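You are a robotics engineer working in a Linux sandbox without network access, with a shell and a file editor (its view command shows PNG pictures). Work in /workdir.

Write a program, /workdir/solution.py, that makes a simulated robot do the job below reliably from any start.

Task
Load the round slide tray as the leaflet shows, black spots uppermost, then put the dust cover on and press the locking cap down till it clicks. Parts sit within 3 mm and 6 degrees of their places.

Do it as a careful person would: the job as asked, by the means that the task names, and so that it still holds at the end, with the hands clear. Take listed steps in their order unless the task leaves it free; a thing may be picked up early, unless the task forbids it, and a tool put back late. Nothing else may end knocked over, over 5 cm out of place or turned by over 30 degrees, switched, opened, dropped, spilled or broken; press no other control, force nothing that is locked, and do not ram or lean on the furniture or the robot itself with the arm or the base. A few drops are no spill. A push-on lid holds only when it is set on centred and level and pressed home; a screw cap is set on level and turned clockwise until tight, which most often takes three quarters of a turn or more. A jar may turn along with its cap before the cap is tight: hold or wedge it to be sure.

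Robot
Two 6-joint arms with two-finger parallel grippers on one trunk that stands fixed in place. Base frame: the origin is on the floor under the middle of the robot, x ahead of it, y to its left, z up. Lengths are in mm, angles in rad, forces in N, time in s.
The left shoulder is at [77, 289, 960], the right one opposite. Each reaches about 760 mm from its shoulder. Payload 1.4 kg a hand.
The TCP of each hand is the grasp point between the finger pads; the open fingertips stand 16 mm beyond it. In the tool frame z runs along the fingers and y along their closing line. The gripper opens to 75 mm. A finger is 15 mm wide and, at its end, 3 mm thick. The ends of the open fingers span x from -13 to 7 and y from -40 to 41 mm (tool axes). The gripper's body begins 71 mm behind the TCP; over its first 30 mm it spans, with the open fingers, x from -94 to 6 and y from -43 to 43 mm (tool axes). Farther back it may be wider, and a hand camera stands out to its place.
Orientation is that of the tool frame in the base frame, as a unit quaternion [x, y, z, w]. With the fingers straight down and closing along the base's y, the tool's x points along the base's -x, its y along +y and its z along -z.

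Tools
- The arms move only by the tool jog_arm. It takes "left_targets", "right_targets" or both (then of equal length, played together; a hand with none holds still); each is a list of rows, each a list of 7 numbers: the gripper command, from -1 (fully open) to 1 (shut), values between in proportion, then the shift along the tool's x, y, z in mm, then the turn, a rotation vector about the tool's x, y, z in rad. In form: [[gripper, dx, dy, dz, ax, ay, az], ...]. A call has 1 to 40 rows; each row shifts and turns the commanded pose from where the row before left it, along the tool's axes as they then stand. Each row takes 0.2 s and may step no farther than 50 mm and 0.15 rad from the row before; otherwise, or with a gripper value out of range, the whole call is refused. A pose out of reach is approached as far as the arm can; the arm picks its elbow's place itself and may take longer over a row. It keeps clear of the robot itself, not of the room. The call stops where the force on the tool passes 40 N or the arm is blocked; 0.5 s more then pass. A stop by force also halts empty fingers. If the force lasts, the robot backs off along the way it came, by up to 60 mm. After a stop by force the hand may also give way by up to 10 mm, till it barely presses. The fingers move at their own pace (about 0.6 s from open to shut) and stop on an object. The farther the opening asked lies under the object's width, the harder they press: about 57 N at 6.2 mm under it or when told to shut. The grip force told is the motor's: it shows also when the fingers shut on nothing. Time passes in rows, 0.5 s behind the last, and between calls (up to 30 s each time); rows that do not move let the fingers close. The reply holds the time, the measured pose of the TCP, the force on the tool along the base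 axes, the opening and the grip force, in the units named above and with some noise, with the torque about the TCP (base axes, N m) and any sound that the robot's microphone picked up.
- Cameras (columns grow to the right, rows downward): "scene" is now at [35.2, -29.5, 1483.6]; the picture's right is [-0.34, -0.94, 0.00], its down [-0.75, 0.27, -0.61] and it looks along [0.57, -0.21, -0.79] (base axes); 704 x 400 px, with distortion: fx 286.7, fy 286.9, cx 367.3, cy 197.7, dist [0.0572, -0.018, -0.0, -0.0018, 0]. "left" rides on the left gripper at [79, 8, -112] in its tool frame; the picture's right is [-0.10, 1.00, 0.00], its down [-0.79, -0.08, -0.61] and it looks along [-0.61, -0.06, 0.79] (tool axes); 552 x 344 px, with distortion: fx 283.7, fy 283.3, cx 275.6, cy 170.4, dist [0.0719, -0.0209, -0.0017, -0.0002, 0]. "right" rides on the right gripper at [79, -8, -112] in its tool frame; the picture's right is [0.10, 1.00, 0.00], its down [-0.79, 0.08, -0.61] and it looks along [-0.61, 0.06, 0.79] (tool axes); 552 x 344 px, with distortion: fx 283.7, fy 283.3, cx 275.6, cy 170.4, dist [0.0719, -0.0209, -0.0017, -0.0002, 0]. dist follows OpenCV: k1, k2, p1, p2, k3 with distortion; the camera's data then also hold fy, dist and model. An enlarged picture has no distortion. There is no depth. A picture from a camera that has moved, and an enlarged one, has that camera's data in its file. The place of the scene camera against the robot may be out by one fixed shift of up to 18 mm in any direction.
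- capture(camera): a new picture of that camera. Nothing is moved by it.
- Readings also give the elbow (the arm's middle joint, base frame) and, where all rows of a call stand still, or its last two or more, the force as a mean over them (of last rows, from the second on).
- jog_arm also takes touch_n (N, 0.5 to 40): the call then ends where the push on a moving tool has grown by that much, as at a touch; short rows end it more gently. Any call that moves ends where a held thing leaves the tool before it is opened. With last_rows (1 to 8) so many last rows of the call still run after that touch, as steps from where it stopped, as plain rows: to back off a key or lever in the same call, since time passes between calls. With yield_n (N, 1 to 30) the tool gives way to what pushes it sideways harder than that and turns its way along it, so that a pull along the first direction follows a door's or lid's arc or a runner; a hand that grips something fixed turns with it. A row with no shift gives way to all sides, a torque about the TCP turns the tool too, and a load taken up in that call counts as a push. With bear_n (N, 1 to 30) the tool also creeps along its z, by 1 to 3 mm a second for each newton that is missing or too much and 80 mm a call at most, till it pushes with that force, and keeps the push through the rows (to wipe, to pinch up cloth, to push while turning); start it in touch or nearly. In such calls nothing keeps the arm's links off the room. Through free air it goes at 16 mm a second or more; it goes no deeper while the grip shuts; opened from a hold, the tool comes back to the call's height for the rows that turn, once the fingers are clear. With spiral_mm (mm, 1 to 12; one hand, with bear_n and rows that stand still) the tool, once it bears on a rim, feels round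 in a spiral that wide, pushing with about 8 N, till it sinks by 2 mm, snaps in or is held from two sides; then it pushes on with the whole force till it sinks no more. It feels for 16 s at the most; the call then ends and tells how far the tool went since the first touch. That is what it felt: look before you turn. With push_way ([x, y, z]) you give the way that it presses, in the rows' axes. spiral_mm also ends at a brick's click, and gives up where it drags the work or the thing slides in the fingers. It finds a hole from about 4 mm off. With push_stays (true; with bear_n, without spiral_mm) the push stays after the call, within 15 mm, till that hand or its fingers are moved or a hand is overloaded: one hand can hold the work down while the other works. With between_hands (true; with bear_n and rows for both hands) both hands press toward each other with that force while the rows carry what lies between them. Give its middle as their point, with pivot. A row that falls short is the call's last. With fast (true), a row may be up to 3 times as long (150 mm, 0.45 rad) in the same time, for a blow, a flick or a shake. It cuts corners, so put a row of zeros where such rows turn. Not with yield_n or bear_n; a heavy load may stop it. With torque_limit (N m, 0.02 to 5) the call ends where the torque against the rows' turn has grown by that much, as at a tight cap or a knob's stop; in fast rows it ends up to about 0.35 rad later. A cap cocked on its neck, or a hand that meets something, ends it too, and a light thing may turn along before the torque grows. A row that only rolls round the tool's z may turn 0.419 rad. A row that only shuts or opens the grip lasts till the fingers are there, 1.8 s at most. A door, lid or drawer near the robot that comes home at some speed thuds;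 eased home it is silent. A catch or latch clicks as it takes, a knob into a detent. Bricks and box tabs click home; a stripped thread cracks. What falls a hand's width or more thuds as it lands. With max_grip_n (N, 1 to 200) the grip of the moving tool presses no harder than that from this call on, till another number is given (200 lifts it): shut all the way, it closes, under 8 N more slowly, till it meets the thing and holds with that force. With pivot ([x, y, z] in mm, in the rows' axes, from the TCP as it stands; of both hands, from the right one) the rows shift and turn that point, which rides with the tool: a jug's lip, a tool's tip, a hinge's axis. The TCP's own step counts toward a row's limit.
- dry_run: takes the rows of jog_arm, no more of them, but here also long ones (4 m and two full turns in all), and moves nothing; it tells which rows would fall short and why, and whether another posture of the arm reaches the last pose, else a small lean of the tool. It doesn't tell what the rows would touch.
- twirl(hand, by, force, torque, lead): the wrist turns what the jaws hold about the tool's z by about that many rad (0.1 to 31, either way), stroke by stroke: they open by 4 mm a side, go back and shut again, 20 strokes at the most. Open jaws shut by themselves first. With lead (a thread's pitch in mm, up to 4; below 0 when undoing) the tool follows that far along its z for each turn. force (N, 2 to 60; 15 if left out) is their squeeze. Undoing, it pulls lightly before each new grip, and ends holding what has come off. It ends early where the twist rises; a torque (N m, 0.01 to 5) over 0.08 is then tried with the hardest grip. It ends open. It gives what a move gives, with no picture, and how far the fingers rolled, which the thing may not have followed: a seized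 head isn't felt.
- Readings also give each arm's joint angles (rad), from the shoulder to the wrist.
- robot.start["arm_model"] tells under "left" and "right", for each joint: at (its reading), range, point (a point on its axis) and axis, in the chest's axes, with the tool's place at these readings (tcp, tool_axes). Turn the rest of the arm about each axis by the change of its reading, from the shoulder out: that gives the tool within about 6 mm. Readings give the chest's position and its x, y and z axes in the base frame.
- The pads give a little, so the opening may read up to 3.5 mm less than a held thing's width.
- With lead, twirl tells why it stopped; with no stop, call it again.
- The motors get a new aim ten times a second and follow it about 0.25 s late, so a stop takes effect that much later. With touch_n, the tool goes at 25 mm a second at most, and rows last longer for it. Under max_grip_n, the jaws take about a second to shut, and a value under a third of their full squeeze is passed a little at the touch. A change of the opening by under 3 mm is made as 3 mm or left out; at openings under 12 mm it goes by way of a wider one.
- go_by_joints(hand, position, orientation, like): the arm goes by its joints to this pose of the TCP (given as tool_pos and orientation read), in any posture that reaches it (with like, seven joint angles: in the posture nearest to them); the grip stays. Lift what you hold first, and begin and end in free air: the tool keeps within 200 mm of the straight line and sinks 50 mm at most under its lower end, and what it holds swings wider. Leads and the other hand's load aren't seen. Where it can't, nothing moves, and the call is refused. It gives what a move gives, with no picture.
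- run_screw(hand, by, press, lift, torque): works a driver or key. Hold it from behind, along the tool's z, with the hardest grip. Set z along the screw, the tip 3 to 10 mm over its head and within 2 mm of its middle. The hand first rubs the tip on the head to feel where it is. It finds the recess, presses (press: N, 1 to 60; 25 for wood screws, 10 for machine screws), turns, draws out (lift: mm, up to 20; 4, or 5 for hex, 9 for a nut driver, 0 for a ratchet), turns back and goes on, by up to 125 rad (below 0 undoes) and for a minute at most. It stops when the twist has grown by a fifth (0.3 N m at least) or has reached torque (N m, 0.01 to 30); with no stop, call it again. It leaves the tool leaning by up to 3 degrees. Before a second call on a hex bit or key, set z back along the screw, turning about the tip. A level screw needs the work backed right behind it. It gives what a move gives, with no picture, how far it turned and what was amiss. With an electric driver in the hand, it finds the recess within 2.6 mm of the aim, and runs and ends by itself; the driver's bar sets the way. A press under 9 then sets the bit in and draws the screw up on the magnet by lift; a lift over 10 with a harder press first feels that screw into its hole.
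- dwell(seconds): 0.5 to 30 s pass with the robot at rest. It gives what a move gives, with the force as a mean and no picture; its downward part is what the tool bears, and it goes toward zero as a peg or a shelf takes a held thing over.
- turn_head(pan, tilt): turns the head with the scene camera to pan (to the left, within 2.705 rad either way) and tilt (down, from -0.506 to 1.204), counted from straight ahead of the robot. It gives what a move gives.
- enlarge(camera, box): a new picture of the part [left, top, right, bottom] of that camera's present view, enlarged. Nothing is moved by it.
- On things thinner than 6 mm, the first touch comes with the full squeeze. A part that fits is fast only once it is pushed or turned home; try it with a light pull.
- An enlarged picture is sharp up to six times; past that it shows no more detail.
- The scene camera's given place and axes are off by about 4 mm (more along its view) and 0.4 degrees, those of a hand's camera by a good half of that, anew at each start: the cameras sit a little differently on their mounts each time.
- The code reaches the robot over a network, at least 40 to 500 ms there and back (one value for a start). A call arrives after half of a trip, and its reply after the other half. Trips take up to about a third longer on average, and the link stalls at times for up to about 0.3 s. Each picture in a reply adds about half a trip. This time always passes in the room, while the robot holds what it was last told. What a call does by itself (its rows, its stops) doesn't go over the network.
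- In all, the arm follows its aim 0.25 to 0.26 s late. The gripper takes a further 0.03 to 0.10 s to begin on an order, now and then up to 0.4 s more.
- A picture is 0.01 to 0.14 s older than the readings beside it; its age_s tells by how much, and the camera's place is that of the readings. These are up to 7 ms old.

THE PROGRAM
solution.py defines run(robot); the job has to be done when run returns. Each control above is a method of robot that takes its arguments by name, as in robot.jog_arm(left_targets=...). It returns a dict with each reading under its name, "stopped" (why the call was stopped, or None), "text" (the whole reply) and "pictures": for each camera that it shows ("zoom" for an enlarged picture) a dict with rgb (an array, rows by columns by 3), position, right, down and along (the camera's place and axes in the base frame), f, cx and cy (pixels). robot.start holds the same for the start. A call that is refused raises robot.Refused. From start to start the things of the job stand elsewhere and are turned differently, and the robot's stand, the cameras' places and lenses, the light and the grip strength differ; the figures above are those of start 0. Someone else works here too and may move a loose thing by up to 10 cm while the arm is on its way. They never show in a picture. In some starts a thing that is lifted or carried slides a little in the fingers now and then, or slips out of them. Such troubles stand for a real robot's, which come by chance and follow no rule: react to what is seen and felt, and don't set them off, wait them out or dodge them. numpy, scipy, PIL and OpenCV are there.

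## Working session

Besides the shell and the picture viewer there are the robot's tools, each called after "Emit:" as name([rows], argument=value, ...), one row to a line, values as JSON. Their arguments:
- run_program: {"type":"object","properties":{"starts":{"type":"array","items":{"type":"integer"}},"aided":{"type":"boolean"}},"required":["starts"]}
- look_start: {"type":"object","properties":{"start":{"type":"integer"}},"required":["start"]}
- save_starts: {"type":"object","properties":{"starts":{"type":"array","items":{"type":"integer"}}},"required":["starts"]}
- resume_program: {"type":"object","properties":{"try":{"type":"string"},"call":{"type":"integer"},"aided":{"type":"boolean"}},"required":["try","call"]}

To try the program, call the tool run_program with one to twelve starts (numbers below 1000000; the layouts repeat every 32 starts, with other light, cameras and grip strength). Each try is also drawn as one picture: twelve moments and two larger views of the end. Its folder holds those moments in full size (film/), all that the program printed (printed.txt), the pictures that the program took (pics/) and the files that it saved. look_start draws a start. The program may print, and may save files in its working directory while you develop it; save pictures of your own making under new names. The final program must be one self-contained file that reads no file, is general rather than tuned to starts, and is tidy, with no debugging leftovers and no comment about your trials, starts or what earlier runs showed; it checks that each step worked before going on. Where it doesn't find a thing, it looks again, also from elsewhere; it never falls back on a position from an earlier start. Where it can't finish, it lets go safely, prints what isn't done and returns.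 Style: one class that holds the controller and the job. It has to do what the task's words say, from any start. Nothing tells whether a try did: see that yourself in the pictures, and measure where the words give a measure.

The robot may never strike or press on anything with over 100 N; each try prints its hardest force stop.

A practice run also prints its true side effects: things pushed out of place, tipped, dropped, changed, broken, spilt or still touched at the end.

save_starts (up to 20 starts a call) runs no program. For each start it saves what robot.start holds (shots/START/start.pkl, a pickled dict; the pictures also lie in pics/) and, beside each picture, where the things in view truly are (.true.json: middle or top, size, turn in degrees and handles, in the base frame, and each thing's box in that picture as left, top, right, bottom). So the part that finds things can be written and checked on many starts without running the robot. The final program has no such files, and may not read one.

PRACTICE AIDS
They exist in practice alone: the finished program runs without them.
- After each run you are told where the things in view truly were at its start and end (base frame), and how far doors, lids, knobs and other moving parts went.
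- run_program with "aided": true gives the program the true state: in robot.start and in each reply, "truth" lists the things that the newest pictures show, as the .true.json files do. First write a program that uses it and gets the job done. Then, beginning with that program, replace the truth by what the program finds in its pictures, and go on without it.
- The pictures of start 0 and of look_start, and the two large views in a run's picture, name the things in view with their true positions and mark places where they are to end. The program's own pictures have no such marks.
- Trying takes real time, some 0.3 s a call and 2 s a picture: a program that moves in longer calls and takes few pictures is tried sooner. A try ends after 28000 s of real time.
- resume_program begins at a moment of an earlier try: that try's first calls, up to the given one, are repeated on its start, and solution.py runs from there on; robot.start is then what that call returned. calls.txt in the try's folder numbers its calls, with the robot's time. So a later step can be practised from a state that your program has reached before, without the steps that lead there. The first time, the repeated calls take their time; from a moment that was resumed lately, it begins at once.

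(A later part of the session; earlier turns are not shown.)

```bash
cd /workdir/dev; sed -n 330,612p p4_ctrl.py; sed -n 280,320p p5_job.py
```

```text
        Gives the thing's place by that camera's own data, or None.
        """
        base = self.carrier.get(thing, "table")
        if base != "table":
            close = self.close_up(view, apply(self.place(base), corners(base)), 40)
            if self.measure(close, base) and self.measure(close, thing):
                return self.spot(thing)
        if thing in ORDER:
            return None
        covered = thing == "tray" and self.carrier.get("cover") == "tray"
        parts, yaws = pattern("covered tray" if covered else thing, self.racked)
        if thing == "tray" and thing in self.carrier:
            yaws = [heading(self.place(thing)[:3, 0])]
        taken = [self.spot(name) for name in ("tray", "cover") if self.carrier.get(name) == "table" and name != thing]
        for guess in search(view, parts, yaws, centre, half, 5):
            if any(np.linalg.norm((guess[:3, 3] - spot)[:2]) < TRAY_R for spot in taken):
                continue
            close = self.close_up(view, apply(guess, corners(thing)), 70)
            for pose in search(close, parts, yaws, guess[:3, 3], 50, 3, 2.0):
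                for yaw in (0, 10, -10) if thing == "tray" else (0,):
                    saved = copy.deepcopy((self.state, self.doubt, self.rest, self.carrier, self.freedom, self.astray))
                    self.put(thing, "table", pose @ upright(0 * Z, yaw * DEG), ON_TABLE, 0.3)
                    if self.measure(close, thing) and (thing != "rack" or self.sort_rack(close)):
                        self.note_ground(thing)
                        return apply(close.read @ inverse(close.pose), self.spot(thing))
                    self.state, self.doubt, self.rest, self.carrier, self.freedom, self.astray = saved
                    close.pose = self.eye(close, self.state)
        return None

    def note_ground(self, thing):
        """Note where a thing was found; the table round it and from there to the robot counts as free."""
        pose = self.place(thing)
        front = math.copysign(150, inverse(pose)[0, 3]) * X
        points = [berth(i)[:3, 3] + shift for i in (0, 7) for shift in (0, front)] if thing == "rack" else [0 * Z]
        self.ground = np.maximum(self.ground, (apply(pose, points) @ COMPASS.T).max(0) + 100)
        self.home[thing] = pose[:3, 3]

    def outline_table(self):
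        """Note how far the table surely reaches: the hull of the things on it and of the wood that adjoins them."""
        self.take(self.robot.turn_head(pan=0.0, tilt=1.0))
        view = self.picture("scene")
        grid = np.stack(np.meshgrid(np.arange(0, 1100, 5), np.arange(-800, 800, 5), [TABLE]), -1)[:, :, 0]
        wood = np.uint8(sample(layer(view, "wood"), project(view, grid)) > 0.78)
        patches = cv2.connectedComponents(cv2.morphologyEx(wood, cv2.MORPH_OPEN, np.ones((3, 3))))[1]
        points, patches = grid[patches > 0], patches[patches > 0]
        points = [points[np.isin(patches, patches[self.room(points) < 20])]]
        points += [self.spot(thing) + 0.8 * corners(thing)[-1, 0] * COMPASS for thing in self.home]
        self.table = cv2.convexHull(np.float32(np.vstack(points)[:, :2]))

    def to_brink(self, point):
        """How far a point lies inside the table's outline."""
        return cv2.pointPolygonTest(self.table, point[:2].tolist(), True)

    def sort_rack(self, view):
        """Tell the slides in the rack apart, or check those that are known."""
        rack = self.place("rack")
        if "any" not in self.racked.values():
            return all(slide_shows(view, rack @ berth(i), colour) > 0.45 for i, colour in self.racked.items())
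        table = np.array([[slide_shows(view, rack @ berth(i), colour) for colour in ORDER] for i in range(8)])
        slots, colours = linear_sum_assignment(-table)
        if table[slots, colours].min() < 0.55:
            return False
        for i, k in zip(slots, colours):
            self.put(ORDER[k], "rack", rack @ berth(i), IN_SLOT, 0.4)
        return True

    def find(self, thing):
        """Find a thing with the scene camera, first near where it was, or failing that with the hands' cameras."""
        self.trace("find", thing)
        squares = [(np.r_[self.spot(thing)[:2], TABLE], 200)] if thing in self.carrier else []
        squares += [] if thing in ORDER else [(np.array([450, 0, TABLE]), 640)]
        self.park()
        for (centre, half), (pan, tilt) in itertools.product(squares, ((0.0, 1.0), (-0.5, 1.1), (0.5, 1.1))):
            self.take(self.robot.turn_head(pan=pan, tilt=tilt))
            spot = self.seek(thing, self.picture("scene"), centre, half)
            if spot is not None:
                return spot
        centre, half = squares[0]
        for hand in HANDS:
            foot = self.arms[hand].points[0]
            for point in (centre, np.r_[foot[:2] + [380, 0], TABLE], np.r_[foot[:2] * [1, 1.4] + [160, 0], TABLE]):
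                pose = self.viewpoint(hand, point, 400)
                if pose is not None:
                    self.reach(hand, pose)
                    spot = self.seek(thing, self.picture(hand), centre, half)
                    if spot is not None:
                        return spot
            self.park(hand)
        raise RuntimeError(f"the {name_of(thing)} was not found")

    def inspect(self, hand, thing, swing=0.0, tilt=20 * DEG, distance=260):
        """Take a hand's camera to a thing on the table, if it can get a view of it, and check it."""
        for more in (0, 70, 140):
            pose = self.viewpoint(hand, self.spot(thing) + Z * 20, distance + more, swing, tilt)
            if pose is not None:
                self.reach(hand, pose)
                return self.check(hand, thing)

    # ------------------------------------------------------------ choosing poses

    def command(self, hand, pose, guess=None):
        """The pose to read and the joint angles at which the tool truly has this pose; no angles if out of reach."""
        joints = solve_joints(self.arms[hand], pose, guess)
        if joints is None:
            return inverse(self.correction(hand, self.joints(hand), self.state)) @ pose, None
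        read = inverse(self.correction(hand, joints, self.state)) @ pose
        return read, solve_joints(self.arms[hand], read, joints)

    def room(self, points, but=None):
        """How far each of these points is from the things on the table and on the tray."""
        things = [thing for thing, carrier in self.carrier.items()
                  if carrier in ("table", "tray") and but not in (thing, carrier)]
        return np.min([distance_to(thing, apply(inverse(self.place(thing)), points)) for thing in things]
                      + [np.full(len(points), np.inf)], axis=0)

    def reachable(self, hand, *poses, slack=0.1, bend=0.55, low=False, but=None):
        """Whether the arm has these poses clear of everything, with this slack in its joints and bend in its elbow.

        A low pose may have the hand's camera just over the table. Under the height of the leaflets,
        which lean away from the parts, the hand has to stay over the free ground.
        """
        for pose in poses:
            balls, radii = apply(pose, HAND_BALLS[:, :3]), HAND_BALLS[:, 3]
            heights = balls[:, 2] - TABLE
            to_edge = (self.ground - balls @ COMPASS.T).min(1)
            to_leaflets = np.maximum(to_edge + 0.25 * heights, balls[:, 2] - LEAFLET_TOP)
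            to_plate = np.linalg.norm(from_plate(balls), axis=1)
            to_rest = np.min([heights + 15 * low, self.room(balls, but), to_plate], axis=0)
            if (to_leaflets < radii).any() or (to_rest - radii)[2:].min() < 6:
                return False
        return all(self.in_range(hand, pose, slack, bend) for pose in poses)

    def in_range(self, hand, pose, slack, bend):
        """Whether the joints allow a pose, and the robot's own guard against touching itself does."""
        arm, (read, joints) = self.arms[hand], self.command(hand, pose)
        if joints is None or joints[2] < bend:
            return False
        if np.minimum(joints - arm.limits[:, 0], arm.limits[:, 1] - joints).min() < slack:
            return False
        balls = apply(read, HAND_BALLS[:, :3])
        to_foot = np.linalg.norm((balls - arm.points[0])[:, :2], axis=1) - 50 - HAND_BALLS[:, 3]
        to_plate = np.linalg.norm(from_plate(apply(read, HAND_SKIN)), axis=1)
        return min(to_foot.min(), to_plate.min()) >= self.margin + 50 * slack

    def bearing(self, hand, point):
        return heading(point - self.arms[hand].points[0])

    def distance(self, hand, thing):
        return np.linalg.norm((self.spot(thing) - self.arms[hand].points[0])[:2])

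    def nearest(self, thing):
        return sorted(HANDS, key=lambda hand: self.distance(hand, thing))

    def viewpoint(self, hand, point, distance, swing=0.0, tilt=20 * DEG, apart_from=None):
        """A pose within reach whose camera has this point in the clear part of its picture, or None."""
        mount = self.mounts[hand]
        target = apply(mount, unit(np.array([0, -0.3, 1])) * distance)
        ways = [(a, b) for a in np.arange(-90, 91, 15) * DEG for b in np.arange(-30, 51, 10) * DEG]
        for other_swing, other_tilt in sorted(ways, key=lambda way: abs(way[0] - swing) + 1.2 * abs(way[1] - tilt)):
            rotation = pointing(self.bearing(hand, point) + other_swing, other_tilt)
            pose = frame(point - rotation @ target, rotation)
            if pose[2, 3] > TABLE + 95 and (apart_from is None or hand_gap(pose, apart_from) > 110):
                if self.reachable(hand, pose):
                    return pose
        return None

    # ------------------------------------------------------------ moving

    def jog(self, hand, poses, rest=2, **options):
        """Play commanded poses as rows; breaks off the step if the arm stops or falls short, or a load is lost."""
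        rows, before, short = [], self.read[hand], 0.0
        for pose in poses + [None] * rest:
            start = self.aim[hand]
            pose = start if pose is None else pose
            step = step_of(inverse(start) @ pose)
            count = int(max(np.linalg.norm(step[:3]) / 48, np.linalg.norm(step[3:]) / 0.145)) + 1
            for share in np.arange(1, count + 1) / count:
                stop = between(start, pose, share)
                rows.append([np.clip(1 - self.jaws[hand] / 37.5, -1, 1), *step_of(inverse(self.aim[hand]) @ stop)])
                self.aim[hand] = stop
        for first in range(0, len(rows), 40):
            targets = {hand + "_targets": np.round(rows[first:first + 40], 6).tolist()}
            self.take(self.robot.jog_arm(**targets, **options))
            if self.now["stopped"] or "out of reach" in self.now["text"]:
                self.trace("stopped", self.now["stopped"])
                short = apart(self.aim[hand], self.read[hand])
                self.aim[hand], self.lead[hand] = self.read[hand], np.zeros(6)
                break
        self.forget_play(hand, before)
        for side in HANDS:
            load = self.held(side)
            if load and self.now[side + "_width"] < (0.8 if load in ORDER else 10):
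                self.lose(load)
                raise InterruptedError(f"the {name_of(load)} slipped out of the {side} hand")
        if self.now["stopped"]:
            raise InterruptedError(f"the {hand} arm was stopped: {self.now['stopped']}")
        if poses and (short > 20 or "robot's body" in self.now["text"]):
            self.margin += 4
            raise InterruptedError(f"the {hand} arm fell short")

    def move(self, hand, *poses, pace=12.0, **options):
        """Take the tool in straight lines through these true poses."""
        way, last, lead = [], self.aim[hand], self.lead[hand]
        for pose in poses:
            goal = frame(lead[:3]) @ self.command(hand, pose, self.joints(hand))[0] @ frame(rotation=turn(lead[3:]))
            way += [between(last, goal, share) for share in eased(int(apart(last, goal) / pace) + 1)]
            last = goal
        self.jog(hand, way, **options)

    def reach(self, hand, pose, pace=32.0):
        """Cross the table to a true pose: up, over by the joints' way, and down."""
        arm, here = self.arms[hand], self.place(hand)
        stops = [pose]
        if np.linalg.norm((pose - here)[:2, 3]) > 40:
            first, last = (raised(end, max(0, CROSSING - end[2, 3])) for end in (here, pose))
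            middle = between(first, last, 0.5)
            stops = [stop for stop in (first, middle, last) if self.reachable(hand, stop, slack=0.03, bend=0.4)] + stops
        joints = [solve_joints(arm, self.aim[hand], self.joints(hand))]
        joints += [self.command(hand, stop)[1] for stop in stops]
        if joints[-1] is None:
            raise InterruptedError(f"a pose is out of the {hand} arm's reach")
        joints = np.array([self.joints(hand) if angles is None else angles for angles in joints])
        lengths = [apart(forward(arm, a)[0], forward(arm, b)[0], 330) + 0.01 for a, b in zip(joints, joints[1:])]
        marks = np.r_[0, np.cumsum(np.maximum(lengths, 250 * np.abs(np.diff(joints, axis=0)).max(1)))]
        way = [forward(arm, [np.interp(share * marks[-1], marks, column) for column in joints.T])[0]
               for share in eased(int(marks[-1] / pace) + 1)]
        self.lead[hand] = np.zeros(6)
        self.jog(hand, way, rest=3)
        self.trace("lag", apart(self.aim[hand], self.read[hand]))
        if 7 < apart(self.aim[hand], self.read[hand]) < 60:
            self.realign(hand)
        if apart(self.aim[hand], self.read[hand]) > 35:
            self.aim[hand] = self.read[hand]
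            raise InterruptedError(f"the {hand} arm did not arrive")

    def realign(self, hand):
        """Command the aim outright: rows are relative, and a stop or a shortfall moves the pose they start from."""
        aim = self.aim[hand]
        with contextlib.suppress(self.robot.Refused):
            self.take(self.robot.go_by_joints(
                hand=hand, position=aim[:3, 3].tolist(), like=list(self.now[hand + "_joint angles"]),
                orientation=Rotation.from_matrix(aim[:3, :3]).as_quat().tolist()))
        self.trace("realigned", hand, apart(self.aim[hand], self.read[hand]))

    def settle(self, hand, pose, within, gaps=(14, 6), point=PINCH, back=Z, twist=0.022):
        """Bring a point of the tool to where the pose has it, within (across, closing line, height).

        The tool trails its command by the joints' friction, which stays alike while they keep their
        direction; so it halts at these gaps before the pose to learn how far the command must lead.
        """
        across = unit(np.cross(pose[:3, 1], Z))
        axes = np.array([across, np.cross(Z, across), Z])
        for gap in (*gaps, 0):
            goal = frame(back * gap) @ pose
            for _ in range(4):
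                self.move(hand, goal, rest=1)
                tool = self.place(hand)
                miss = axes @ (apply(goal, point) - apply(tool, point))
                lean = turn_of(tool[:3, :3].T @ goal[:3, :3])
                self.trace("settle", gap, miss, lean)
                if not gap and np.all(np.abs(miss) <= within) and np.linalg.norm(lean) < twist:
                    return
                mend = np.clip(miss, -8, 8) * (1 if gap else np.abs(miss) > np.array(within) * 0.6)
                shift = mend @ axes - tool[:3, :3] @ np.cross(lean, point)
                self.lead[hand] = self.lead[hand] + 0.75 * np.r_[shift, lean]
                if gap and np.linalg.norm(miss[:2]) < 7:
                    break

    def grip(self, hand, width, force=200):
        self.jaws[hand] = width
        self.jog(hand, [], rest=1, max_grip_n=force)
        return self.now[hand + "_width"]

    def park(self, *hands):
        """Take hands (by default both) up and aside, out of the scene camera's way."""
        for hand in hands or HANDS:
            azimuth = (50 if hand == "left" else -50) * DEG
            foot = self.arms[hand].points[0] * [1, 1, 0]
            pose = frame(foot + 230 * radial(np.array(azimuth)) + Z * (TABLE + 330), pointing(azimuth, 30 * DEG))
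            if np.linalg.norm(self.spot(hand) - pose[:3, 3]) > 25:
                self.reach(hand, pose)

    def slide_grasp(self, hand, slide, tilt):
        """The tool's pose at a slide that stands with this pose, pointing along it and away from the arm."""
        bearing = self.bearing(hand, slide[:3, 3])
        return taking(apply(slide, SLIDE_HOLD), bearing + wrap(2 * (heading(slide[:3, 0]) - bearing)) / 2, tilt)

    def can_pinch(self, hand, slide, tilt, bend):
        grasp = self.slide_grasp(hand, slide, tilt)
        return self.reachable(hand, grasp, backed(grasp, 55), raised(grasp, 70), bend=bend)

    def turn_for(self, hand, slot, swings):
        """By how much the tray must be turned for this slot to face the hand at one of these swings."""
        swing = wrap(heading((self.place("tray") @ seat(slot))[:3, 0]) - self.bearing(hand, self.spot("tray")))
        return 0.0 if np.abs(np.array(swings) - swing).min() < 0.09 else wrap(swings[-1 - (len(swings) > 2)] - swing)

    def plan_slide(self, slot, slide):
        """How best to load a slide that has this pose: the hand, its tilt, the turn the tray needs first, no relay."""
        ways = []
        for bend, least, steepest in ((0.8, 4, 55), (0.55, 3, 60), (0.45, 1, 65)):
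            for hand, tilt in itertools.product(HANDS, np.arange(10, steepest + 1, 5) * DEG):
                swings = self.facings(hand, tilt, bend) if self.can_pinch(hand, slide, tilt, bend) else []
                if len(swings) >= least:
                    angle = self.turn_for(hand, slot, swings)
                    askew = abs(wrap(2 * (heading(slide[:3, 0]) - self.bearing(hand, slide[:3, 3])))) / 2
                    cost = abs(tilt - 25 * DEG) + 0.3 * askew - 0.04 * len(swings) + 0.15 * bool(angle)
                    ways.append((cost, hand, tilt, angle, None))
            if ways:
                return min(ways)[1:]
        return None

    def plan_relay(self, slot):
        """How to move a slide to a free slot of the rack, to be loaded from there: hand, tilt, no turn, that slot."""
        for index in sorted(set(range(8)) - set(self.racked), key=lambda index: abs(index - 3.5)):
            slides = self.place(ORDER[slot]), self.place("rack") @ berth(index)
            for tilt, hand in itertools.product(np.r_[25:66:5, 20:-21:-5] * DEG, HANDS):
                if all(self.can_pinch(hand, slide, tilt, 0.45) for slide in slides):
                    if self.plan_slide(slot, slides[1]):
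                        return hand, tilt, 0.0, index
                    break
        return None

    def pick_slide(self, hand, colour, tilt):
```

```bash
cd /workdir/dev; cat p1_geom.py
```

```text
"""Load the round slide tray, put its dust cover on and click the locking cap home.

Lengths are in mm and angles in rad; a pose is a 4 x 4 matrix. The arms are soft and their
readings are some degrees off, so every grasp and every placing is aimed by fitting a model
of the part to a picture from the camera of the hand that does it.
"""
import contextlib
import copy
import itertools
import math
from types import SimpleNamespace

import cv2
import numpy as np
from scipy.optimize import linear_sum_assignment
from scipy.spatial.transform import Rotation

# The leaflet's order, clockwise from the red mark.
ORDER = ("blue", "yellow", "red", "white", "green", "orange", "purple", "pink")

# Sizes of the parts; heights count from the table.
TABLE = 740.0
SLIDE, SLIDE_THICK = 50.0, 3.0
TRAY_R, TRAY_TOP, RIM_R, RIM_TOP = 88.0, 31.2, 83.0, 33.2
SLOT_R, SLOT_HALF, SLOT_FLOOR, PITCH = 57.0, 2.05, 6.0, math.pi / 6
HUB_R, HUB_TOP, PIN_R, PIN_TOP = 19.8, 57.2, 6.0, 88.0
RACK_PITCH, RACK_TOP, RACK_HALF, RACK_FLOOR, RACK_GAP = 36.0, 22.0, 33.0, 6.0, 4.6
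COVER_R, COVER_TOP, KNOB_R = 92.2, 18.0, 20.0
CAP_R, CAP_TOP = 12.6, 20.0

# The tints that edges are sought by; an edge's layer is its tint's number here, 0 is brightness.
TINTS = {"bright": None, "blue": (36, 66, 142), "yellow": (209, 180, 50), "red": (130, 23, 20),
         "white": (220, 215, 215), "green": (46, 110, 58), "orange": (180, 92, 34), "purple": (88, 48, 132),
         "pink": (208, 134, 157), "any": None, "clear": (122, 118, 116), "wood": (163, 127, 89)}
LAYERS = list(TINTS)

X, Y, Z = np.eye(3)
SLIDE_HALF, FILM_HALF = np.array([SLIDE, SLIDE_THICK, SLIDE]) / 2, np.array([18, 2.4, 13])
DEG = math.pi / 180
PROBE = np.array([0.1] * 3 + [0.001] * 3)


# ---------------------------------------------------------------- geometry

def turn(vector):
    return cv2.Rodrigues(np.asarray(vector, float))[0]


def turn_of(rotation):
    return Rotation.from_matrix(rotation).as_rotvec()


def frame(place=(0, 0, 0), rotation=np.eye(3)):
    pose = np.eye(4)
    pose[:3, :3], pose[:3, 3] = rotation, place
    return pose


def nudge(step):
    """The pose of a small shift and turn, given as six numbers."""
    return frame(step[:3], turn(step[3:6]))


def step_of(pose):
    return np.r_[pose[:3, 3], turn_of(pose[:3, :3])]


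def inverse(pose):
    return frame(-pose[:3, :3].T @ pose[:3, 3], pose[:3, :3].T)


def apply(pose, points):
    return np.asarray(points, float) @ pose[:3, :3].T + pose[:3, 3]


def upright(place, yaw=0.0):
    return frame(place, turn(Z * yaw))


def raised(pose, height):
    return frame(Z * height) @ pose


def backed(pose, length):
    """A tool's pose, drawn back along its fingers."""
    return pose @ frame(-Z * length)


def heading(vector):
    return math.atan2(vector[1], vector[0])


def wrap(angle):
    return (angle + math.pi) % math.tau - math.pi


def unit(vector):
    return vector / np.linalg.norm(vector, axis=-1, keepdims=True)


def radial(angles):
    return np.stack([np.cos(angles), np.sin(angles), np.zeros_like(angles)], -1)


def pointing(azimuth, tilt):
    """Fingers down, then leant by tilt so that they point towards azimuth."""
    return turn(Z * azimuth) @ turn(-Y * tilt) @ np.diag([-1.0, 1.0, -1.0])


def square(rotation):
    u, _, v = np.linalg.svd(rotation)
    return u @ v


# ---------------------------------------------------------------- cameras

def make_view(picture):
    axes = square(np.c_[picture["right"], picture["down"], picture["along"]])
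    return SimpleNamespace(
        rgb=picture["rgb"], pose=frame(picture["position"], axes),
        f=np.array([picture["f"], picture.get("fy", picture["f"])]),
        c=np.array([picture["cx"], picture["cy"]]),
        dist=np.array(picture.get("dist", np.zeros(5)), float),
        smooth=cv2.GaussianBlur(picture["rgb"].astype(np.float32), (0, 0), 0.7),
        clear=np.ones(picture["rgb"].shape[:2], np.uint8), layers={})


def hue(rgb):
    """A colour's shares of red, green and blue; the darkest count as grey."""
    rgb = np.asarray(rgb, np.float32) + 5
    return rgb / rgb.sum(-1, keepdims=True)


def white_balance(colours):
    """The gains that give the warmer half of these colours the tint of the table's wood."""
    if len(colours) < 20:
        return 1.0
    hues = hue(colours)
    warmth = hues[:, 0] - hues[:, 2]
    return np.clip(hue(TINTS["wood"]) / np.median(hues[warmth >= np.median(warmth)], axis=0), 0.6, 1.5)


def layer(view, name):
    """A picture's brightness (1 if well lit), or its likeness (0 to 1) to a tint or to any but wood."""
    if name not in view.layers:
        value = view.smooth.max(2)
        if name == "bright":
            image = value / np.percentile(value, 70)
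        elif name == "any":
            image = 1 - layer(view, "wood")
        else:
            tint = hue(TINTS[name])
            span = max(0.11, np.linalg.norm(tint - hue(TINTS["wood"])))
            lit = np.clip((value - 50) / (150 if name == "white" else 30), 0, 1) if span < 0.13 else 1
            image = np.exp(-np.square(hue(view.smooth) - tint).sum(2) / (0.7 * span) ** 2) * lit
        view.layers[name] = image.astype(np.float32)
    return view.layers[name]


def project(view, points):
    local = (np.asarray(points, float) - view.pose[:3, 3]) @ view.pose[:3, :3]
    depth = np.maximum(local[..., 2], 1.0)
    x, y = local[..., 0] / depth, local[..., 1] / depth
    k1, k2, p1, p2, k3 = view.dist
    r = np.minimum(x * x + y * y, 2.4)
    gain = 1 + r * (k1 + r * (k2 + r * k3))
    return np.stack([x * gain + 2 * p1 * x * y + p2 * (r + 2 * x * x),
                     y * gain + p1 * (r + 2 * y * y) + 2 * p2 * x * y], -1) * view.f + view.c


def sample(image, pixels, method=cv2.INTER_LINEAR):
    """The picture's values at these pixels; 0 outside of it."""
    pixels = np.asarray(pixels, np.float32)
    if not pixels.size:
        return np.zeros(pixels.shape[:-1] + image.shape[2:], image.dtype)
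    rows = pixels.reshape(len(pixels), -1, 2)
    return cv2.remap(image, rows, None, method).reshape(pixels.shape[:-1] + image.shape[2:])


def in_sight(view, points):
    return sample(view.clear, project(view, points), cv2.INTER_NEAREST) > 0


def hand_pieces(width):
    """Corners of the convex pieces of a gripper that is open so wide, in its tool frame."""
    outline = ((16, -7, 3), (0, -19, 7), (-40, -55, 18), (-66, -97, 25))
    pieces = [np.array([(x, side * (width / 2 + y), z) for z, back, thick in outline[i:i + 2]
                        for x in (6, back) for y in (0, thick)])
              for side in (1, -1) for i in range(3)]
    reach = max(52, width / 2 + 25)
    pieces.append(np.array([(x, y, z) for x in (-97, 10) for y in (-reach, reach) for z in (-62, -95)]))
    return pieces


def blank(view, points, margin):
    """Mark the outline round these points as hidden."""
    hull = cv2.convexHull(np.clip(project(view, points), -4000, 4000).astype(np.int32))
    cv2.fillConvexPoly(view.clear, hull, 0)
    if margin:
        cv2.polylines(view.clear, [hull], True, 0, 2 * margin)


# ---------------------------------------------------------------- fitting edges

def edge_set(points, along, rising, tint="bright"):
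    """Points on edges, each with the edge's direction and the side on which its layer rises."""
    points = np.asarray(points, float).reshape(-1, 3)
    spread = [np.broadcast_to(v, points.shape) for v in (along, rising)]
    return np.c_[points, spread[0], spread[1], np.full(len(points), LAYERS.index(tint))]


def edge_normals(view, pose, edges):
    """Where the edge points lie in the picture, and which way their layers rise there."""
    points = apply(pose, edges[:, :3])
    pixels = project(view, points)
    along = unit(project(view, points + 0.5 * edges[:, 3:6] @ pose[:3, :3].T) - pixels + 1e-9)
    normal = np.c_[-along[:, 1], along[:, 0]]
    rising = project(view, points + 0.5 * edges[:, 6:9] @ pose[:3, :3].T) - pixels
    return pixels, normal * np.where((rising * normal).sum(1) < 0, -1, 1)[:, None]


def seek_edges(view, pose, edges, reach):
    """Search across each edge for the sharpest step at which its layer rises; white in shade may also fall."""
    pixels, normal = edge_normals(view, pose, edges)
    offsets = np.arange(-reach - 1, reach + 1.01, 0.5)
    path = pixels[:, None] + offsets[:, None] * normal[:, None]
    rise, gate = np.zeros((2, len(edges), len(offsets) - 2))
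    for index in np.unique(edges[:, 9]).astype(int):
        chosen, image = edges[:, 9] == index, layer(view, LAYERS[index])
        if index == 0:
            profile = sample(image, path[chosen])
            rise[chosen], gate[chosen] = profile[:, 2:] - profile[:, :-2], 1
        else:
            profile, inner, step = sample(view.smooth, path[chosen]) / 220, path[chosen, 1:-1], normal[chosen, None]
            rise[chosen] = np.linalg.norm(profile[:, 2:] - profile[:, :-2], axis=2)
            gain = sample(image, inner + 1.6 * step) - sample(image, inner - 2.2 * step)
            gate[chosen] = np.clip(2.5 * gain, 0.35 * (LAYERS[index] == "white"), 1)
    clear = sample(view.clear, path, cv2.INTER_NEAREST) > 0
    rise[~(clear[:, 2:] & clear[:, :-2])] = -1
    peaks = (rise[:, 1:-1] >= np.maximum(rise[:, :-2], rise[:, 2:])) & (np.minimum(rise[:, :-2], rise[:, 2:]) > 0)
    merit = peaks * rise[:, 1:-1] * gate[:, 1:-1]
    rows, best = np.arange(len(edges)), (merit * (1 - 0.35 * (offsets[2:-2] / reach) ** 2)).argmax(1)
    low, top, high = (rise[rows, best + i] for i in range(3))
    offset = offsets[best + 2] + 0.25 * (low - high) / np.minimum(low - 2 * top + high, -1e-9)
    seen = clear[:, len(offsets) // 2]
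    found = seen & (merit[rows, best] > np.where(edges[:, 9] == 0, 0.02, 0.012))
    return pixels + np.where(found, offset, 0)[:, None] * normal, normal, found, seen


def fit_edges(view, pose, model, reaches, expected, weight):
    """Move a pose until the model's edges lie on the picture's.

    model(eye) gives the edges seen from a point of the thing's frame; weight (6 x 6) holds the
    pose to the expected one. Blur may move all edges alike, which is fitted too. The result
    tells how many edge points agree, what share that is of those in sight, and how firmly they
    fix each of the six directions.
    """
    nudges = [nudge(row) for row in np.diag(PROBE)]
    for reach in reaches:
        edges = model(apply(inverse(pose), view.pose[:3, 3]))
        targets, normal, found, seen = seek_edges(view, pose, edges, reach)
        if found.sum() < 8:
            return SimpleNamespace(pose=pose, agree=0, share=0.0, seen=seen.sum())
        points, targets, normal = edges[found, :3], targets[found], normal[found]

        def misses(trial):
            return ((project(view, apply(trial, points)) - targets) * normal).sum(1)

        scale, blur = max(0.7, reach / 3.5), 0.0
        for soft in (2 * scale, 1.4 * scale, scale, scale):
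            miss = misses(pose)
            slope = np.stack([misses(pose @ small) - miss for small in nudges], 1) / PROBE
            trust = 1 / (soft * (1 + ((miss - blur) / soft) ** 2)) ** 2
            common = trust / (trust.sum() + 0.4 ** -2)
            blur = common @ miss
            firmness = slope.T @ (trust[:, None] * (slope - common @ slope))
            pull = slope.T @ (trust * (miss - blur)) + weight @ step_of(inverse(expected) @ pose)
            pose = pose @ nudge(-np.linalg.solve(firmness + weight, pull))
    agree = int((np.abs(misses(pose) - np.clip(blur, -0.5, 0.5)) < 0.9).sum())
    return SimpleNamespace(pose=pose, agree=agree, share=agree / seen.sum(), seen=seen.sum(), firmness=firmness)


def likely_shifts(view, pose, model, spread, count):
    """Poses within this spread (6 x 6) that move the whole outline onto the picture's edges."""
    edges = model(apply(inverse(pose), view.pose[:3, 3]))
    edges = edges[::max(1, len(edges) // 160)]
    pixels, normal = edge_normals(view, pose, edges)
    middle = edges[:, :3].mean(0)
    slope = np.stack([project(view, apply(pose @ nudge(row), middle)) - project(view, apply(pose, middle))
                      for row in np.diag(PROBE)], 1) / PROBE
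    scatter = slope @ spread @ slope.T
    reach = int(min(90, 3.2 * math.sqrt(scatter.diagonal().max()))) // 2 * 2 + 2
    steps = np.arange(-reach, reach + 1, 2)
    shifts = np.stack(np.meshgrid(steps, steps, indexing="ij"), -1)
    places = np.rint(pixels).astype(int) + shifts[:, :, None]
    column = np.clip(places[..., 0], 0, view.clear.shape[1] - 1)
    row = np.clip(places[..., 1], 0, view.clear.shape[0] - 1)
    clear = cv2.erode(view.clear, np.ones((5, 5)), borderValue=0)
    score = np.zeros(shifts.shape[:2], np.float32)
    for index in np.unique(edges[:, 9]).astype(int):
        chosen = edges[:, 9] == index
        down, right = (g * clear for g in np.gradient(cv2.GaussianBlur(layer(view, LAYERS[index]), (0, 0), 1.6)))
        at = row[..., chosen], column[..., chosen]
        score += np.tanh(20 * (right[at] * normal[chosen, 0] + down[at] * normal[chosen, 1])).sum(-1)
    tops = score >= cv2.dilate(score, np.ones((5, 5)))
    best = shifts[tops][np.argsort(-score[tops])[:count]]
    return [pose @ nudge(spread @ slope.T @ np.linalg.solve(scatter, shift)) for shift in best]


def match(view, expected, model, spread, good=0.75):
    """The best fit of a model within this spread (6 x 6) of its expected pose."""
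    weight = np.linalg.inv(spread)
    fits = [fit_edges(view, expected, model, (6, 4, 3, 2), expected, weight)]
    if fits[0].share < good:
        fits += [fit_edges(view, start, model, (9, 7, 5, 4, 3, 2, 2), expected, weight)
                 for start in likely_shifts(view, expected, model, spread, 5)]
    return max(fits, key=lambda fit: fit.agree * fit.share)


def behind_post(points, eye, radius, top):
    """Whether an upright post on the frame's origin hides these points."""
    way = eye - points
    last = np.clip((top - points[:, 2]) / np.maximum(way[:, 2], 1e-6), 0, 1)
    nearest = np.clip(-(points[:, :2] * way[:, :2]).sum(1) / (way[:, :2] ** 2).sum(1), 0, last)
    gap = np.linalg.norm(points[:, :2] + nearest[:, None] * way[:, :2], axis=1)
    return (gap < radius) & (points[:, 2] < top)


def behind_box(points, eye, half):
    """Whether a box of these half sizes about the frame's origin hides these points."""
    way = eye - points + 1e-9
    first, second = (-half - points) / way, (half - points) / way
    enter, leave = np.minimum(first, second).max(1), np.maximum(first, second).min(1)
    return (enter < leave) & (leave > 0) & (enter < 1)


def behind_slide(points, eye, slide, margin=2.0):
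    back = inverse(slide)
    return behind_box(apply(back, points), apply(back, eye), SLIDE_HALF + margin)


def post_sides(eye, radius, heights, outward=1, tint="bright"):
    """The two upright outlines of a post on the frame's origin."""
    spread = math.acos(min(1.0, radius / math.hypot(eye[0], eye[1])))
    sides = radial(heading(eye) + np.array([spread, -spread]))
    return np.vstack([edge_set(side * radius + np.outer(heights, Z), Z, outward * side, tint) for side in sides])


def ring_edges(eye, radius, height, facing, count=72, outward=1, tint="bright"):
    """The part of a level ring whose outside faces the eye by a cosine within this range."""
    out = radial((np.arange(count) + 0.5) * math.tau / count)
    cosine = (unit((eye - out * radius) * [1, 1, 0]) * out).sum(1)
    out = out[(cosine >= facing[0]) & (cosine <= facing[1])]
    return edge_set(out * radius + Z * height, np.cross(Z, out), outward * out, tint)


# ---------------------------------------------------------------- the tray

def seat(slot):
    """Where a slide stands in the tray's frame; slot 0 is the first, and x points to the hub."""
    return upright(radial(np.array(-slot * PITCH)) * SLOT_R + Z * (SLOT_FLOOR + SLIDE / 2), math.pi - slot * PITCH)


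def tray_edges(eye, loaded=()):
    """The edges of the tray's rim, slots and hub; none if it is seen almost level."""
    if eye[2] < RIM_TOP + 26:
        return np.zeros((0, 10))
    parts = [ring_edges(eye, TRAY_R, RIM_TOP, (-1, -0.1)), ring_edges(eye, TRAY_R, 0, (0.4, 1), 48)]
    for slot in range(12):
        out = radial(np.array(-slot * PITCH))
        across = np.cross(Z, out)
        slant = eye @ across / max(eye[2] - TRAY_TOP, 1.0)
        line = np.outer(np.arange(36.0, 78, 4), out)
        for side in (1, -1) if slot not in loaded else ():
            if side * slant > 0.59:
                parts.append(edge_set(line + side * 3.4 * across + Z * TRAY_TOP, out, side * across))
            elif side * slant > -1.1:
                parts.append(edge_set(line + side * SLOT_HALF * across + Z * (TRAY_TOP - 2.3), out, side * across))
        if eye @ out > 31.2 - 0.5 * (eye[2] - TRAY_TOP):
            parts.append(edge_set(31.2 * out + np.outer([-5.5, 5.5], across) + Z * TRAY_TOP, across, out))
        out = radial(np.array((0.5 - slot) * PITCH))
        across = np.cross(Z, out)
        chord = 81.8 * out + np.outer([-10.0, -5, 0, 5, 10], across) + Z * TRAY_TOP
        lip = chord + (eye - chord) * (RIM_TOP - TRAY_TOP) / max(eye[2] - TRAY_TOP, 1.0)
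        hidden = np.linalg.norm(lip[:, :2], axis=1) > RIM_R
        lip = unit(lip[hidden] * [1, 1, 0])
        parts += [edge_set(chord[~hidden], across, -out), edge_set(lip * RIM_R + Z * RIM_TOP, np.cross(Z, lip), -lip)]
    edges = np.vstack(parts)
    edges = edges[~behind_post(edges[:, :3], eye, HUB_R + 2, HUB_TOP + 2)]
    edges = np.vstack([edges, ring_edges(eye, HUB_R, HUB_TOP, (-1, -0.3), 36), post_sides(eye, HUB_R, [44, 48, 52])])
    hidden = behind_post(edges[:, :3], eye, PIN_R + 2, PIN_TOP + 2)
    for slot in loaded:
        hidden |= behind_slide(edges[:, :3], eye, seat(slot))
    return edges[~hidden]
```

```bash
cd /workdir/dev; cat p2_models.py p3_arm.py; cat wrap.py full.py show.py sm.sh
```

```text
# ---------------------------------------------------------------- slides, rack, cover and cap

def slide_edges(eye, colour):
    """The outline of a slide, which is thin along its y, less what lies close behind its film."""
    half, axes, parts = SLIDE_HALF, np.eye(3), []
    for along in range(3):
        first, second = (along + 1) % 3, (along + 2) % 3
        line = np.outer([-0.6, 0, 0.6] if along == 1 else np.arange(-22.5, 23, 3), axes[along])
        for one, other in ((1, 1), (1, -1), (-1, 1), (-1, -1)):
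            shown = one * eye[first] > half[first], other * eye[second] > half[second]
            if shown[0] != shown[1]:
                corner = one * half[first] * axes[first] + other * half[second] * axes[second]
                inward = -other * axes[second] if shown[0] else -one * axes[first]
                parts.append(edge_set(line + corner, axes[along], inward, colour))
    edges = np.vstack(parts)
    return edges[~behind_box(edges[:, :3], eye, FILM_HALF)]


def moved(pose, edges):
    return np.c_[apply(pose, edges[:, :3]), edges[:, 3:6] @ pose[:3, :3].T, edges[:, 6:9] @ pose[:3, :3].T, edges[:, 9]]


def berth(index):
    """Where a slide stands in the rack's frame, whose y runs along the row."""
    return frame([0, (index - 3.5) * RACK_PITCH, RACK_FLOOR + SLIDE / 2])


def rack_edges(eye, racked, slides=True):
    """The rack's slots and, if wanted, the slides in it; racked gives the tint for each slot that has one."""
    near = math.copysign(RACK_HALF, eye[0])
    parts = []
    for index in range(8):
        for side in (1, -1):
            y = berth(index)[1, 3] + side * RACK_GAP / 2
            tops = [-30.0, 30.0] if index in racked else np.arange(-30, 31, 7.5)
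            parts.append(edge_set([(x, y, RACK_TOP) for x in tops], X, side * Y))
            if abs(eye[0]) > RACK_HALF + 0.25 * eye[2]:
                parts.append(edge_set([(near, y, z) for z in (10, 14, 18)], Z, side * Y))
    for index, tint in racked.items() if slides else ():
        edges = moved(berth(index), slide_edges(eye - berth(index)[:3, 3], tint))
        parts.append(edges[edges[:, 2] > RACK_TOP + 2][::2])
    edges = np.vstack(parts)
    for index in racked:
        own = np.abs(edges[:, 1] - berth(index)[1, 3]) < SLIDE_THICK / 2 + 0.1
        edges = edges[own | ~behind_slide(edges[:, :3], eye, berth(index), 1.0)]
    return edges


def drum_edges(eye, radius, bottom, top, count, tint):
    """The outline of an upright drum of this tint."""
    heights = np.linspace(bottom, top, 6)[1:-1]
    far, near = (top, bottom) if eye[2] > top else (bottom, top)
    return np.vstack([ring_edges(eye, radius, far, (-1, -0.15), count, -1, tint),
                      ring_edges(eye, radius, near, (0.15, 1), count, -1, tint),
                      post_sides(eye, radius, heights, -1, tint)])


def cover_edges(eye):
    return drum_edges(eye, COVER_R, 0, COVER_TOP, 96, "clear")


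def cap_edges(eye):
    return drum_edges(eye, CAP_R, 0.4, CAP_TOP - 0.6, 48, "red")


def corners(thing):
    """The corners of a box round a thing, in its frame."""
    x, y, low, high = {"tray": (TRAY_R, TRAY_R, 0, HUB_TOP), "rack": (RACK_HALF, 142, 0, RACK_FLOOR + SLIDE),
                       "cover": (COVER_R, COVER_R, 0, COVER_TOP), "cap": (CAP_R, CAP_R, 0, CAP_TOP)
                       }.get(thing, (SLIDE / 2, SLIDE_THICK / 2, -SLIDE / 2, SLIDE / 2))
    return np.array([(a, b, c) for a in (-x, x) for b in (-y, y) for c in (low, high)])


def distance_to(thing, points):
    """How far these points of its frame are from the box or the drums round a thing."""
    sizes = [(TRAY_R, 0, RIM_TOP), (HUB_R, 0, HUB_TOP), (PIN_R, 0, PIN_TOP)] if thing == "tray" else corners(thing)[-1:]
    if thing in ("tray", "cover", "cap"):
        points = np.c_[np.linalg.norm(points[:, :2], axis=1), 0 * points[:, 1], points[:, 2]]
    return np.linalg.norm(np.maximum(np.abs(points)[:, None] - sizes, 0), axis=2).min(1)


# ---------------------------------------------------------------- searching the table

def ring(radius, height, count=16):
    return radial(np.arange(count) * math.tau / count) * radius + Z * height


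def pattern(thing, racked=()):
    """What a thing on the table looks like from afar: (layer, points, weight), and the turns to try."""
    if thing == "tray":
        return [("bright", ring(84, RIM_TOP), -1.5), ("bright", ring(22, TRAY_TOP, 8), -0.7),
                ("wood", ring(60, TRAY_TOP), -1), ("wood", ring(120, 0), 1), ("bright", ring(60, TRAY_TOP), 0.7)], [0]
    if thing == "covered tray":
        return [("wood", np.vstack([ring(70, 45), ring(35, 45, 8)]), -1.5), ("wood", ring(130, 30), 1),
                ("bright", ring(84, 10), -1), ("clear", ring(60, 60), 1)], [0]
    if thing == "cover":
        return [("clear", np.vstack([ring(45, COVER_TOP, 8), ring(80, COVER_TOP)]), 1), ("wood", ring(112, 0), 1),
                ("wood", ring(80, COVER_TOP), -0.5), ("clear", ring(112, 0), -1)], [0]
    if thing == "cap":
        return [("red", ring(6, CAP_TOP - 4, 6), 1.5), ("wood", ring(32, 0, 12), 1), ("red", ring(32, 0, 12), -1)], [0]
    around = [(x, y, 0) for x in (-62, 62) for y in np.linspace(-140, 140, 6)]
    around += [(x, y, 0) for x in (-20, 20) for y in (-158, 158)]
    slots = [(x, (i - 3.5) * RACK_PITCH, RACK_TOP) for i in range(8) for x in (-28, 0, 28)]
    blocks = [(x, (i - 3) * RACK_PITCH, RACK_TOP) for i in range(7) for x in (-28, 28)]
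    parts = [("wood", around, 3), ("bright", slots, -2), ("bright", blocks, 1), ("wood", blocks, 1)]
    parts += [(tint, apply(berth(i), [(x, 0, 22) for x in (-18, 0, 18)]), 0.2) for i, tint in racked.items()]
    return parts, np.arange(-90, 90 if "any" in racked.values() else 270, 3) * DEG


def search(view, parts, yaws, centre, half, count, cell=3.0):
    """The poses, best first, at which a pattern matches within a square on the table."""
    edge = int(160 / cell)
    steps = (np.arange(2 * (int(half / cell) + edge) + 1) - int(half / cell) - edge) * cell
    grid = np.stack(np.meshgrid(centre[0] + steps, centre[1] + steps, [centre[2]], indexing="ij"), -1)[:, :, 0]
    size, maps = len(steps) - 2 * edge, {}
    for name, points, _ in parts:
        for height in {round(point[2]) for point in points}:
            if (name, height) not in maps:
                image = np.minimum(layer(view, name), 1.0)
                maps[name, height] = cv2.GaussianBlur(sample(image, project(view, grid + Z * height)), (0, 0), 0.7)
    best, best_yaw = np.full((size, size), -9, np.float32), np.zeros((size, size))
    for yaw in yaws:
        score = np.zeros((size, size), np.float32)
        for name, points, weight in parts:
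            for point in apply(upright(0 * Z, yaw), points):
                row, column = np.rint(point[:2] / cell).astype(int) + edge
                score += weight / len(points) * maps[name, round(point[2])][row:row + size, column:column + size]
        best_yaw[score > best] = yaw
        best = np.maximum(best, score)
    grid = grid[edge:-edge, edge:-edge]
    tops = (best >= cv2.dilate(best, np.ones((13, 13)))) & (sample(np.ones_like(view.clear), project(view, grid)) > 0)
    return [upright(grid[tops][i], best_yaw[tops][i]) for i in np.argsort(-best[tops])[:count]]


def tinted(view, tint, points):
    """How much of a tint the picture shows at those of these points that are in sight."""
    seen = in_sight(view, points)
    return sample(layer(view, tint), project(view, points))[seen].mean() if seen.any() else 0.0


def slide_shows(view, pose, colour):
    """How much of its colour a slide with this pose shows along its top, which may lean to either side."""
    top = np.outer(np.linspace(-20, 20, 9), X) + (SLIDE / 2 - 0.7) * Z
    return max(tinted(view, colour, apply(pose, top + lean * Y)) for lean in (0, 2, -2, 4, -4))


def tray_steps(view, pose, loaded):
    """By how many slots this pose of the tray must be turned to suit the red mark and the slides; 0 if seen flat."""
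    if unit(view.pose[:3, 3] - apply(pose, Z * TRAY_TOP))[2] < 0.5:
        return 0
    mark = np.vstack([radial(np.array([0.3, 0.5, 0.7]) * PITCH) * r for r in (48, 56, 64)]) + Z * TRAY_TOP
    scores = []
    for steps in range(12):
        trial = pose @ upright(0 * Z, steps * PITCH)
        eye, points = apply(inverse(trial), view.pose[:3, 3]), mark
        for slot in loaded:
            points = points[~behind_slide(points, eye, seat(slot))]
        scores.append(tinted(view, "red", apply(trial, points)) * len(points) / 4.5 + 0.7 * (steps == 0)
                      + sum(slide_shows(view, trial @ seat(slot), ORDER[slot]) for slot in loaded))
    return int(np.argmax(scores))


# ---------------------------------------------------------------- the arms

JOINTS = [0, 1, 3, 4, 5, 6]

# The point of the tool that takes hold.
PINCH = np.array([0.0, 0.0, 11.0])
# Balls (x, y, z, radius) that enclose a hand with its camera and wrist, in the tool frame.
HAND_BALLS = np.array([(-3, 0, 0, 14), (-25, 0, -35, 32), (-44, 0, -85, 56), (-44, 0, -140, 45), (-44, 0, -190, 50),
                       (-44, 0, -240, 50), (35, 0, -120, 22), (79, 0, -112, 20)], float)
# Points all over an open gripper and its camera.
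HAND_SKIN = np.unique(np.vstack(
    [(piece[:, None] + piece).reshape(-1, 3) / 2 for piece in hand_pieces(56)]
    + [HAND_BALLS[-1, :3] + 20 * unit(np.array(way)) for way in itertools.product((-1, 0, 1), repeat=3) if any(way)]
), axis=0)
# The middle and the half sizes of the plate that the arms stand on.
PLATE, PLATE_HALF = np.array([0, 0, 823.0]), np.array([162, 440, 30.0])


def make_arm(start, hand):
    model = start["arm_model"][hand]
    chest = frame(start["chest position"], square(np.array(start["chest axes"]).T))
    return SimpleNamespace(
        at=np.array(model["at"])[JOINTS], limits=np.array(model["range"])[JOINTS],
        points=apply(chest, np.array(model["point"])[JOINTS]),
        axes=unit(np.array(model["axis"])[JOINTS]) @ chest[:3, :3].T,
        tool=chest @ frame(model["tcp"], square(np.array(model["tool_axes"]).T)))


def forward(arm, joints):
    """The tool's pose, and how it shifts and turns with each joint."""
    pose, points, axes = np.eye(4), np.zeros((6, 3)), np.zeros((6, 3))
    for i, (point, axis) in enumerate(zip(arm.points, arm.axes)):
        points[i], axes[i] = apply(pose, point), pose[:3, :3] @ axis
        rotation = turn(axis * (joints[i] - arm.at[i]))
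        pose = pose @ frame(point - rotation @ point, rotation)
    pose = pose @ arm.tool
    return pose, np.vstack([np.cross(axes, pose[:3, 3] - points).T, axes.T])


def solve_joints(arm, pose, guess=None):
    """Joint angles for a pose of the tool, with the elbow up; None if it is out of reach."""
    if guess is None:
        guess = [heading(pose[:3, 3] - arm.points[0]) * arm.axes[0, 2], 0.8, 1.2, 0.7, 1.57, 0.0]
    joints, scale = np.array(guess, float), np.array([1.0] * 3 + [200.0] * 3)
    for _ in range(30):
        now, slope = forward(arm, joints)
        miss = np.r_[pose[:3, 3] - now[:3, 3], turn_of(pose[:3, :3] @ now[:3, :3].T)] * scale
        if np.linalg.norm(miss) < 0.05:
            return joints
        slope = slope * scale[:, None]
        step = np.linalg.solve(slope.T @ slope + 20 * np.eye(6), slope.T @ miss)
        joints = joints + step * min(1, 0.5 / np.abs(step).max())
        joints[2] = max(joints[2], 0.28)
    return None


def hand_gap(first, second):
    """The free space between two hands with these poses."""
    gaps = np.linalg.norm(apply(first, HAND_BALLS[:, :3])[:, None] - apply(second, HAND_BALLS[:, :3]), axis=2)
    return (gaps - HAND_BALLS[:, 3:] - HAND_BALLS[:, 3]).min()


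def from_plate(points):
    """The shortest ways from the robot's plate to these points."""
    return points - np.clip(points, PLATE - PLATE_HALF, PLATE + PLATE_HALF)


def taking(point, azimuth, tilt):
    """The pose of a tool that takes hold at this point."""
    return frame(point, pointing(azimuth, tilt)) @ frame(-PINCH)


def eased(count):
    """Shares of a way, in so many steps, with a soft start and end."""
    even = np.arange(1, count + 1) / count
    return even if count < 3 else 0.35 * even + 0.65 * (1 - np.cos(math.pi * even)) / 2


def apart(first, last, lever=250):
    """How far two poses are apart, with a turn counted by its way at the end of a lever."""
    step = step_of(inverse(first) @ last)
    return max(np.linalg.norm(step[:3]), lever * np.linalg.norm(step[3:]))


def between(first, last, share):
    step = step_of(inverse(first) @ last)
    return first @ nudge(step * share)
import sys,pickle,time,copy,traceback; sys.path.insert(0,'/workdir/dev')
from sol import *
np.set_printoptions(precision=1,suppress=True,linewidth=190)
NAMES={'tray':'round slide tray','cover':'dust cover','cap':'locking cap','rack':'slide sorter',**{c:c+' slide' for c in ORDER}}
class Spy:
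    def __init__(s,robot): s.r=robot; s.start=robot.start; s.Refused=robot.Refused; s.n=0; s.truth={}
    def __getattr__(s,name):
        f=getattr(s.r,name)
        def g(**k):
            out=f(**k); s.n+=1
            for t in out.get('truth') or []: s.truth[t['name']]=t
            for line in out['text'].split('\n'):
                if not line.startswith(('clock','left_','right_','chest','head pan','left joints','right joints')) and name not in('capture','enlarge') and line.strip(): print('   TEXT',s.n,line[:400])
            return out
        return g
class Dev(SlideTrayJob):
    verbose=True
    def __init__(s,robot,snap=None):
        s.log=[]
        if snap: s.robot=Spy(robot); s.now=robot.start; s.restore(snap)
        else: super().__init__(Spy(robot))
    def picture(s,camera,box=None):
        v=super().picture(camera,box); v.n=len(s.log); w=copy.copy(v); w.smooth=None; w.layers={}; s.log.append(dict(view=w,tag=' '+camera[0],now={k:x for k,x in s.now.items() if k not in('text','pictures')},marks=[],
            places={t:s.place(t) for t in HANDS+tuple(s.carrier)},pose0=v.pose.copy(),loaded=list(s.loaded),racked=dict(s.racked),truth=copy.deepcopy(s.robot.truth),snap=s.snap())); return v
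    def snap(s): return copy.deepcopy({k:v for k,v in s.__dict__.items() if k not in('log','robot','now','lens','jog')})
    def tag(s,t,**k): s.log[-1]['tag']+=t; s.log[-1].update(k)
    def trace(s,kind,*a):
        if kind=='fit':
            view,thing,fit,model=a; i=view.n; e=s.log[i]; e['view'].pose=view.pose
            e['tag']+=' '+thing; e['marks'].append(project(view,apply(fit.pose,model(apply(inverse(fit.pose),view.pose[:3,3]))[:,:3])))
            d=step_of(inverse(s.place(thing))@fit.pose)
            print(f"#{i} {view.camera} {thing} n={fit.agree} share={fit.share:.2f}",d[:3],d[3:]/DEG)
        elif kind=='settle':
            if s.verbose: print('    settle',a[0],a[1],a[2]/DEG)
        elif kind=='lag':
            if a[0]>18: print('    LAG',round(a[0]))
        elif kind=='surprise':
            if a[1]>20: print('    surprise',a[0],round(a[1]))
        elif kind=='MISHAP':
            print(f"[{s.robot.n}] t={s.now['clock']} MISHAP",*a); s.mark('mishap')
            for c in ('left','right','scene'): s.picture(c)
        elif kind=='stopped':
            print(f'[{s.robot.n}] STOPPED',s.now['stopped'])
        else: print(f"[{s.robot.n}] t={s.now['clock']}",kind,*[np.round(x,2) if isinstance(x,(float,np.ndarray)) else x for x in a])
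    def save(s):
        pickle.dump(s.log,open('log.pkl','wb'))
    def mark(s,name):
        pickle.dump(s.snap()|dict(lens=s.lens),open(f'snap_{s.robot.n}_{name}.pkl','wb')); s.trace('MARK',name)
    def restore(s,path):
        now=s.now; s.__dict__.update(pickle.load(open(path,'rb'))); s.take(now); s.robot.n=int(path.split('snap_')[1].split('_')[0])
    def load(s,slot):
        s.mark(f'slot{slot}'); return super().load(slot)
    def fit_cover(s):
        s.mark('cover'); return super().fit_cover()
    def lock_cap(s):
        s.mark('cap'); return super().lock_cap()
    def cal(s):
        for h in HANDS:
            x=s.state[s.part[h]]; print(h,'off',x[OFFSETS]/DEG,'gain%',x[GAINS]*100,'foot',x[FOOT],'mount',x[MOUNT][:3],x[MOUNT][3:]/DEG)
        print('scene',s.state[s.part['scene']][:3],'table',s.state[s.part['table']])
def dev(robot,go,snap=None):
    out=sys.stdout; sys.stdout=open('trace.txt','w',buffering=1); j=Dev(robot,snap); t0=time.process_time()
    try:
        go(j)
    except Exception: traceback.print_exc(file=sys.stdout); print(traceback.format_exc()[-300:],file=out)
    finally:
        if j.now['clock']<1e9 and 'released cap' not in open('trace.txt').read():
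            for c in ('left','right','scene'): j.picture(c)
        j.cal(); print('cpu',time.process_time()-t0,'clock',j.now['clock'],'calls',j.robot.n,'pics',len(j.log)); j.save(); sys.stdout=out
import sys; sys.path.insert(0,'/workdir/dev')
from wrap import *
def run(robot): dev(robot,lambda j: j.work())
import sys,pickle,glob,numpy as np,cv2
from mont import mont
def load(n):
    n,_,k=str(n).partition('_'); return pickle.load(open(glob.glob(f'/workdir/runs/{int(n):03d}_start'+(k or '*'))[0]+'/log.pkl','rb'))
def pic(e,i,sc=1,crop=None,marks=True):
    v=e['view']; im=v.rgb; o=np.zeros(2)
    if crop: im=im[crop[1]:crop[3],crop[0]:crop[2]]; o=np.array(crop[:2])
    im=cv2.resize(im,None,fx=sc,fy=sc,interpolation=cv2.INTER_CUBIC)
    for m,c in zip(e['marks'] if marks else [],[(0,255,0),(0,255,255),(255,0,255),(255,255,0)]*9):
        for u in m: cv2.circle(im,tuple(int(x) for x in np.clip((u-o+.5)*sc-.5,-99,9999)*16),14,c,-1,cv2.LINE_AA,4)
    cv2.putText(im,f"{i}{e['tag']}",(3,im.shape[0]-6),0,0.5,(255,255,0),1); return im
if __name__=='__main__':
    a=sys.argv; L=load(a[1]); sc=float(a[4]) if len(a)>4 else 1; crop=eval(a[5]) if len(a)>5 else None
    mont([pic(L[i],i%len(L),sc,crop,len(a)<7) for i in eval(a[2])],int(a[3]),'/workdir/pics/a.png')
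# short summary of traces
for d in /workdir/runs/$(printf %03d $1)_start${2:-*}; do echo "== $d"; awk '/STOPPED|TEXT|Error|cpu|steps|MISHAP|released c|LAG|Not done|Gave up|no watcher|realigned|drag|draw in|draw out|pressing/{print} /share=/{split($5,a,"="); if(a[2]<0.55 && $2!="scene")print} /entered/{split($0,a,"["); n=split(a[4],b," "); if(b[n]+0>7)print}' $d/trace.txt | grep -v "^\[[0-9]\]\|^\[1[01]\]\|heard: snap$" | cut -c1-${3:-170}; done
```

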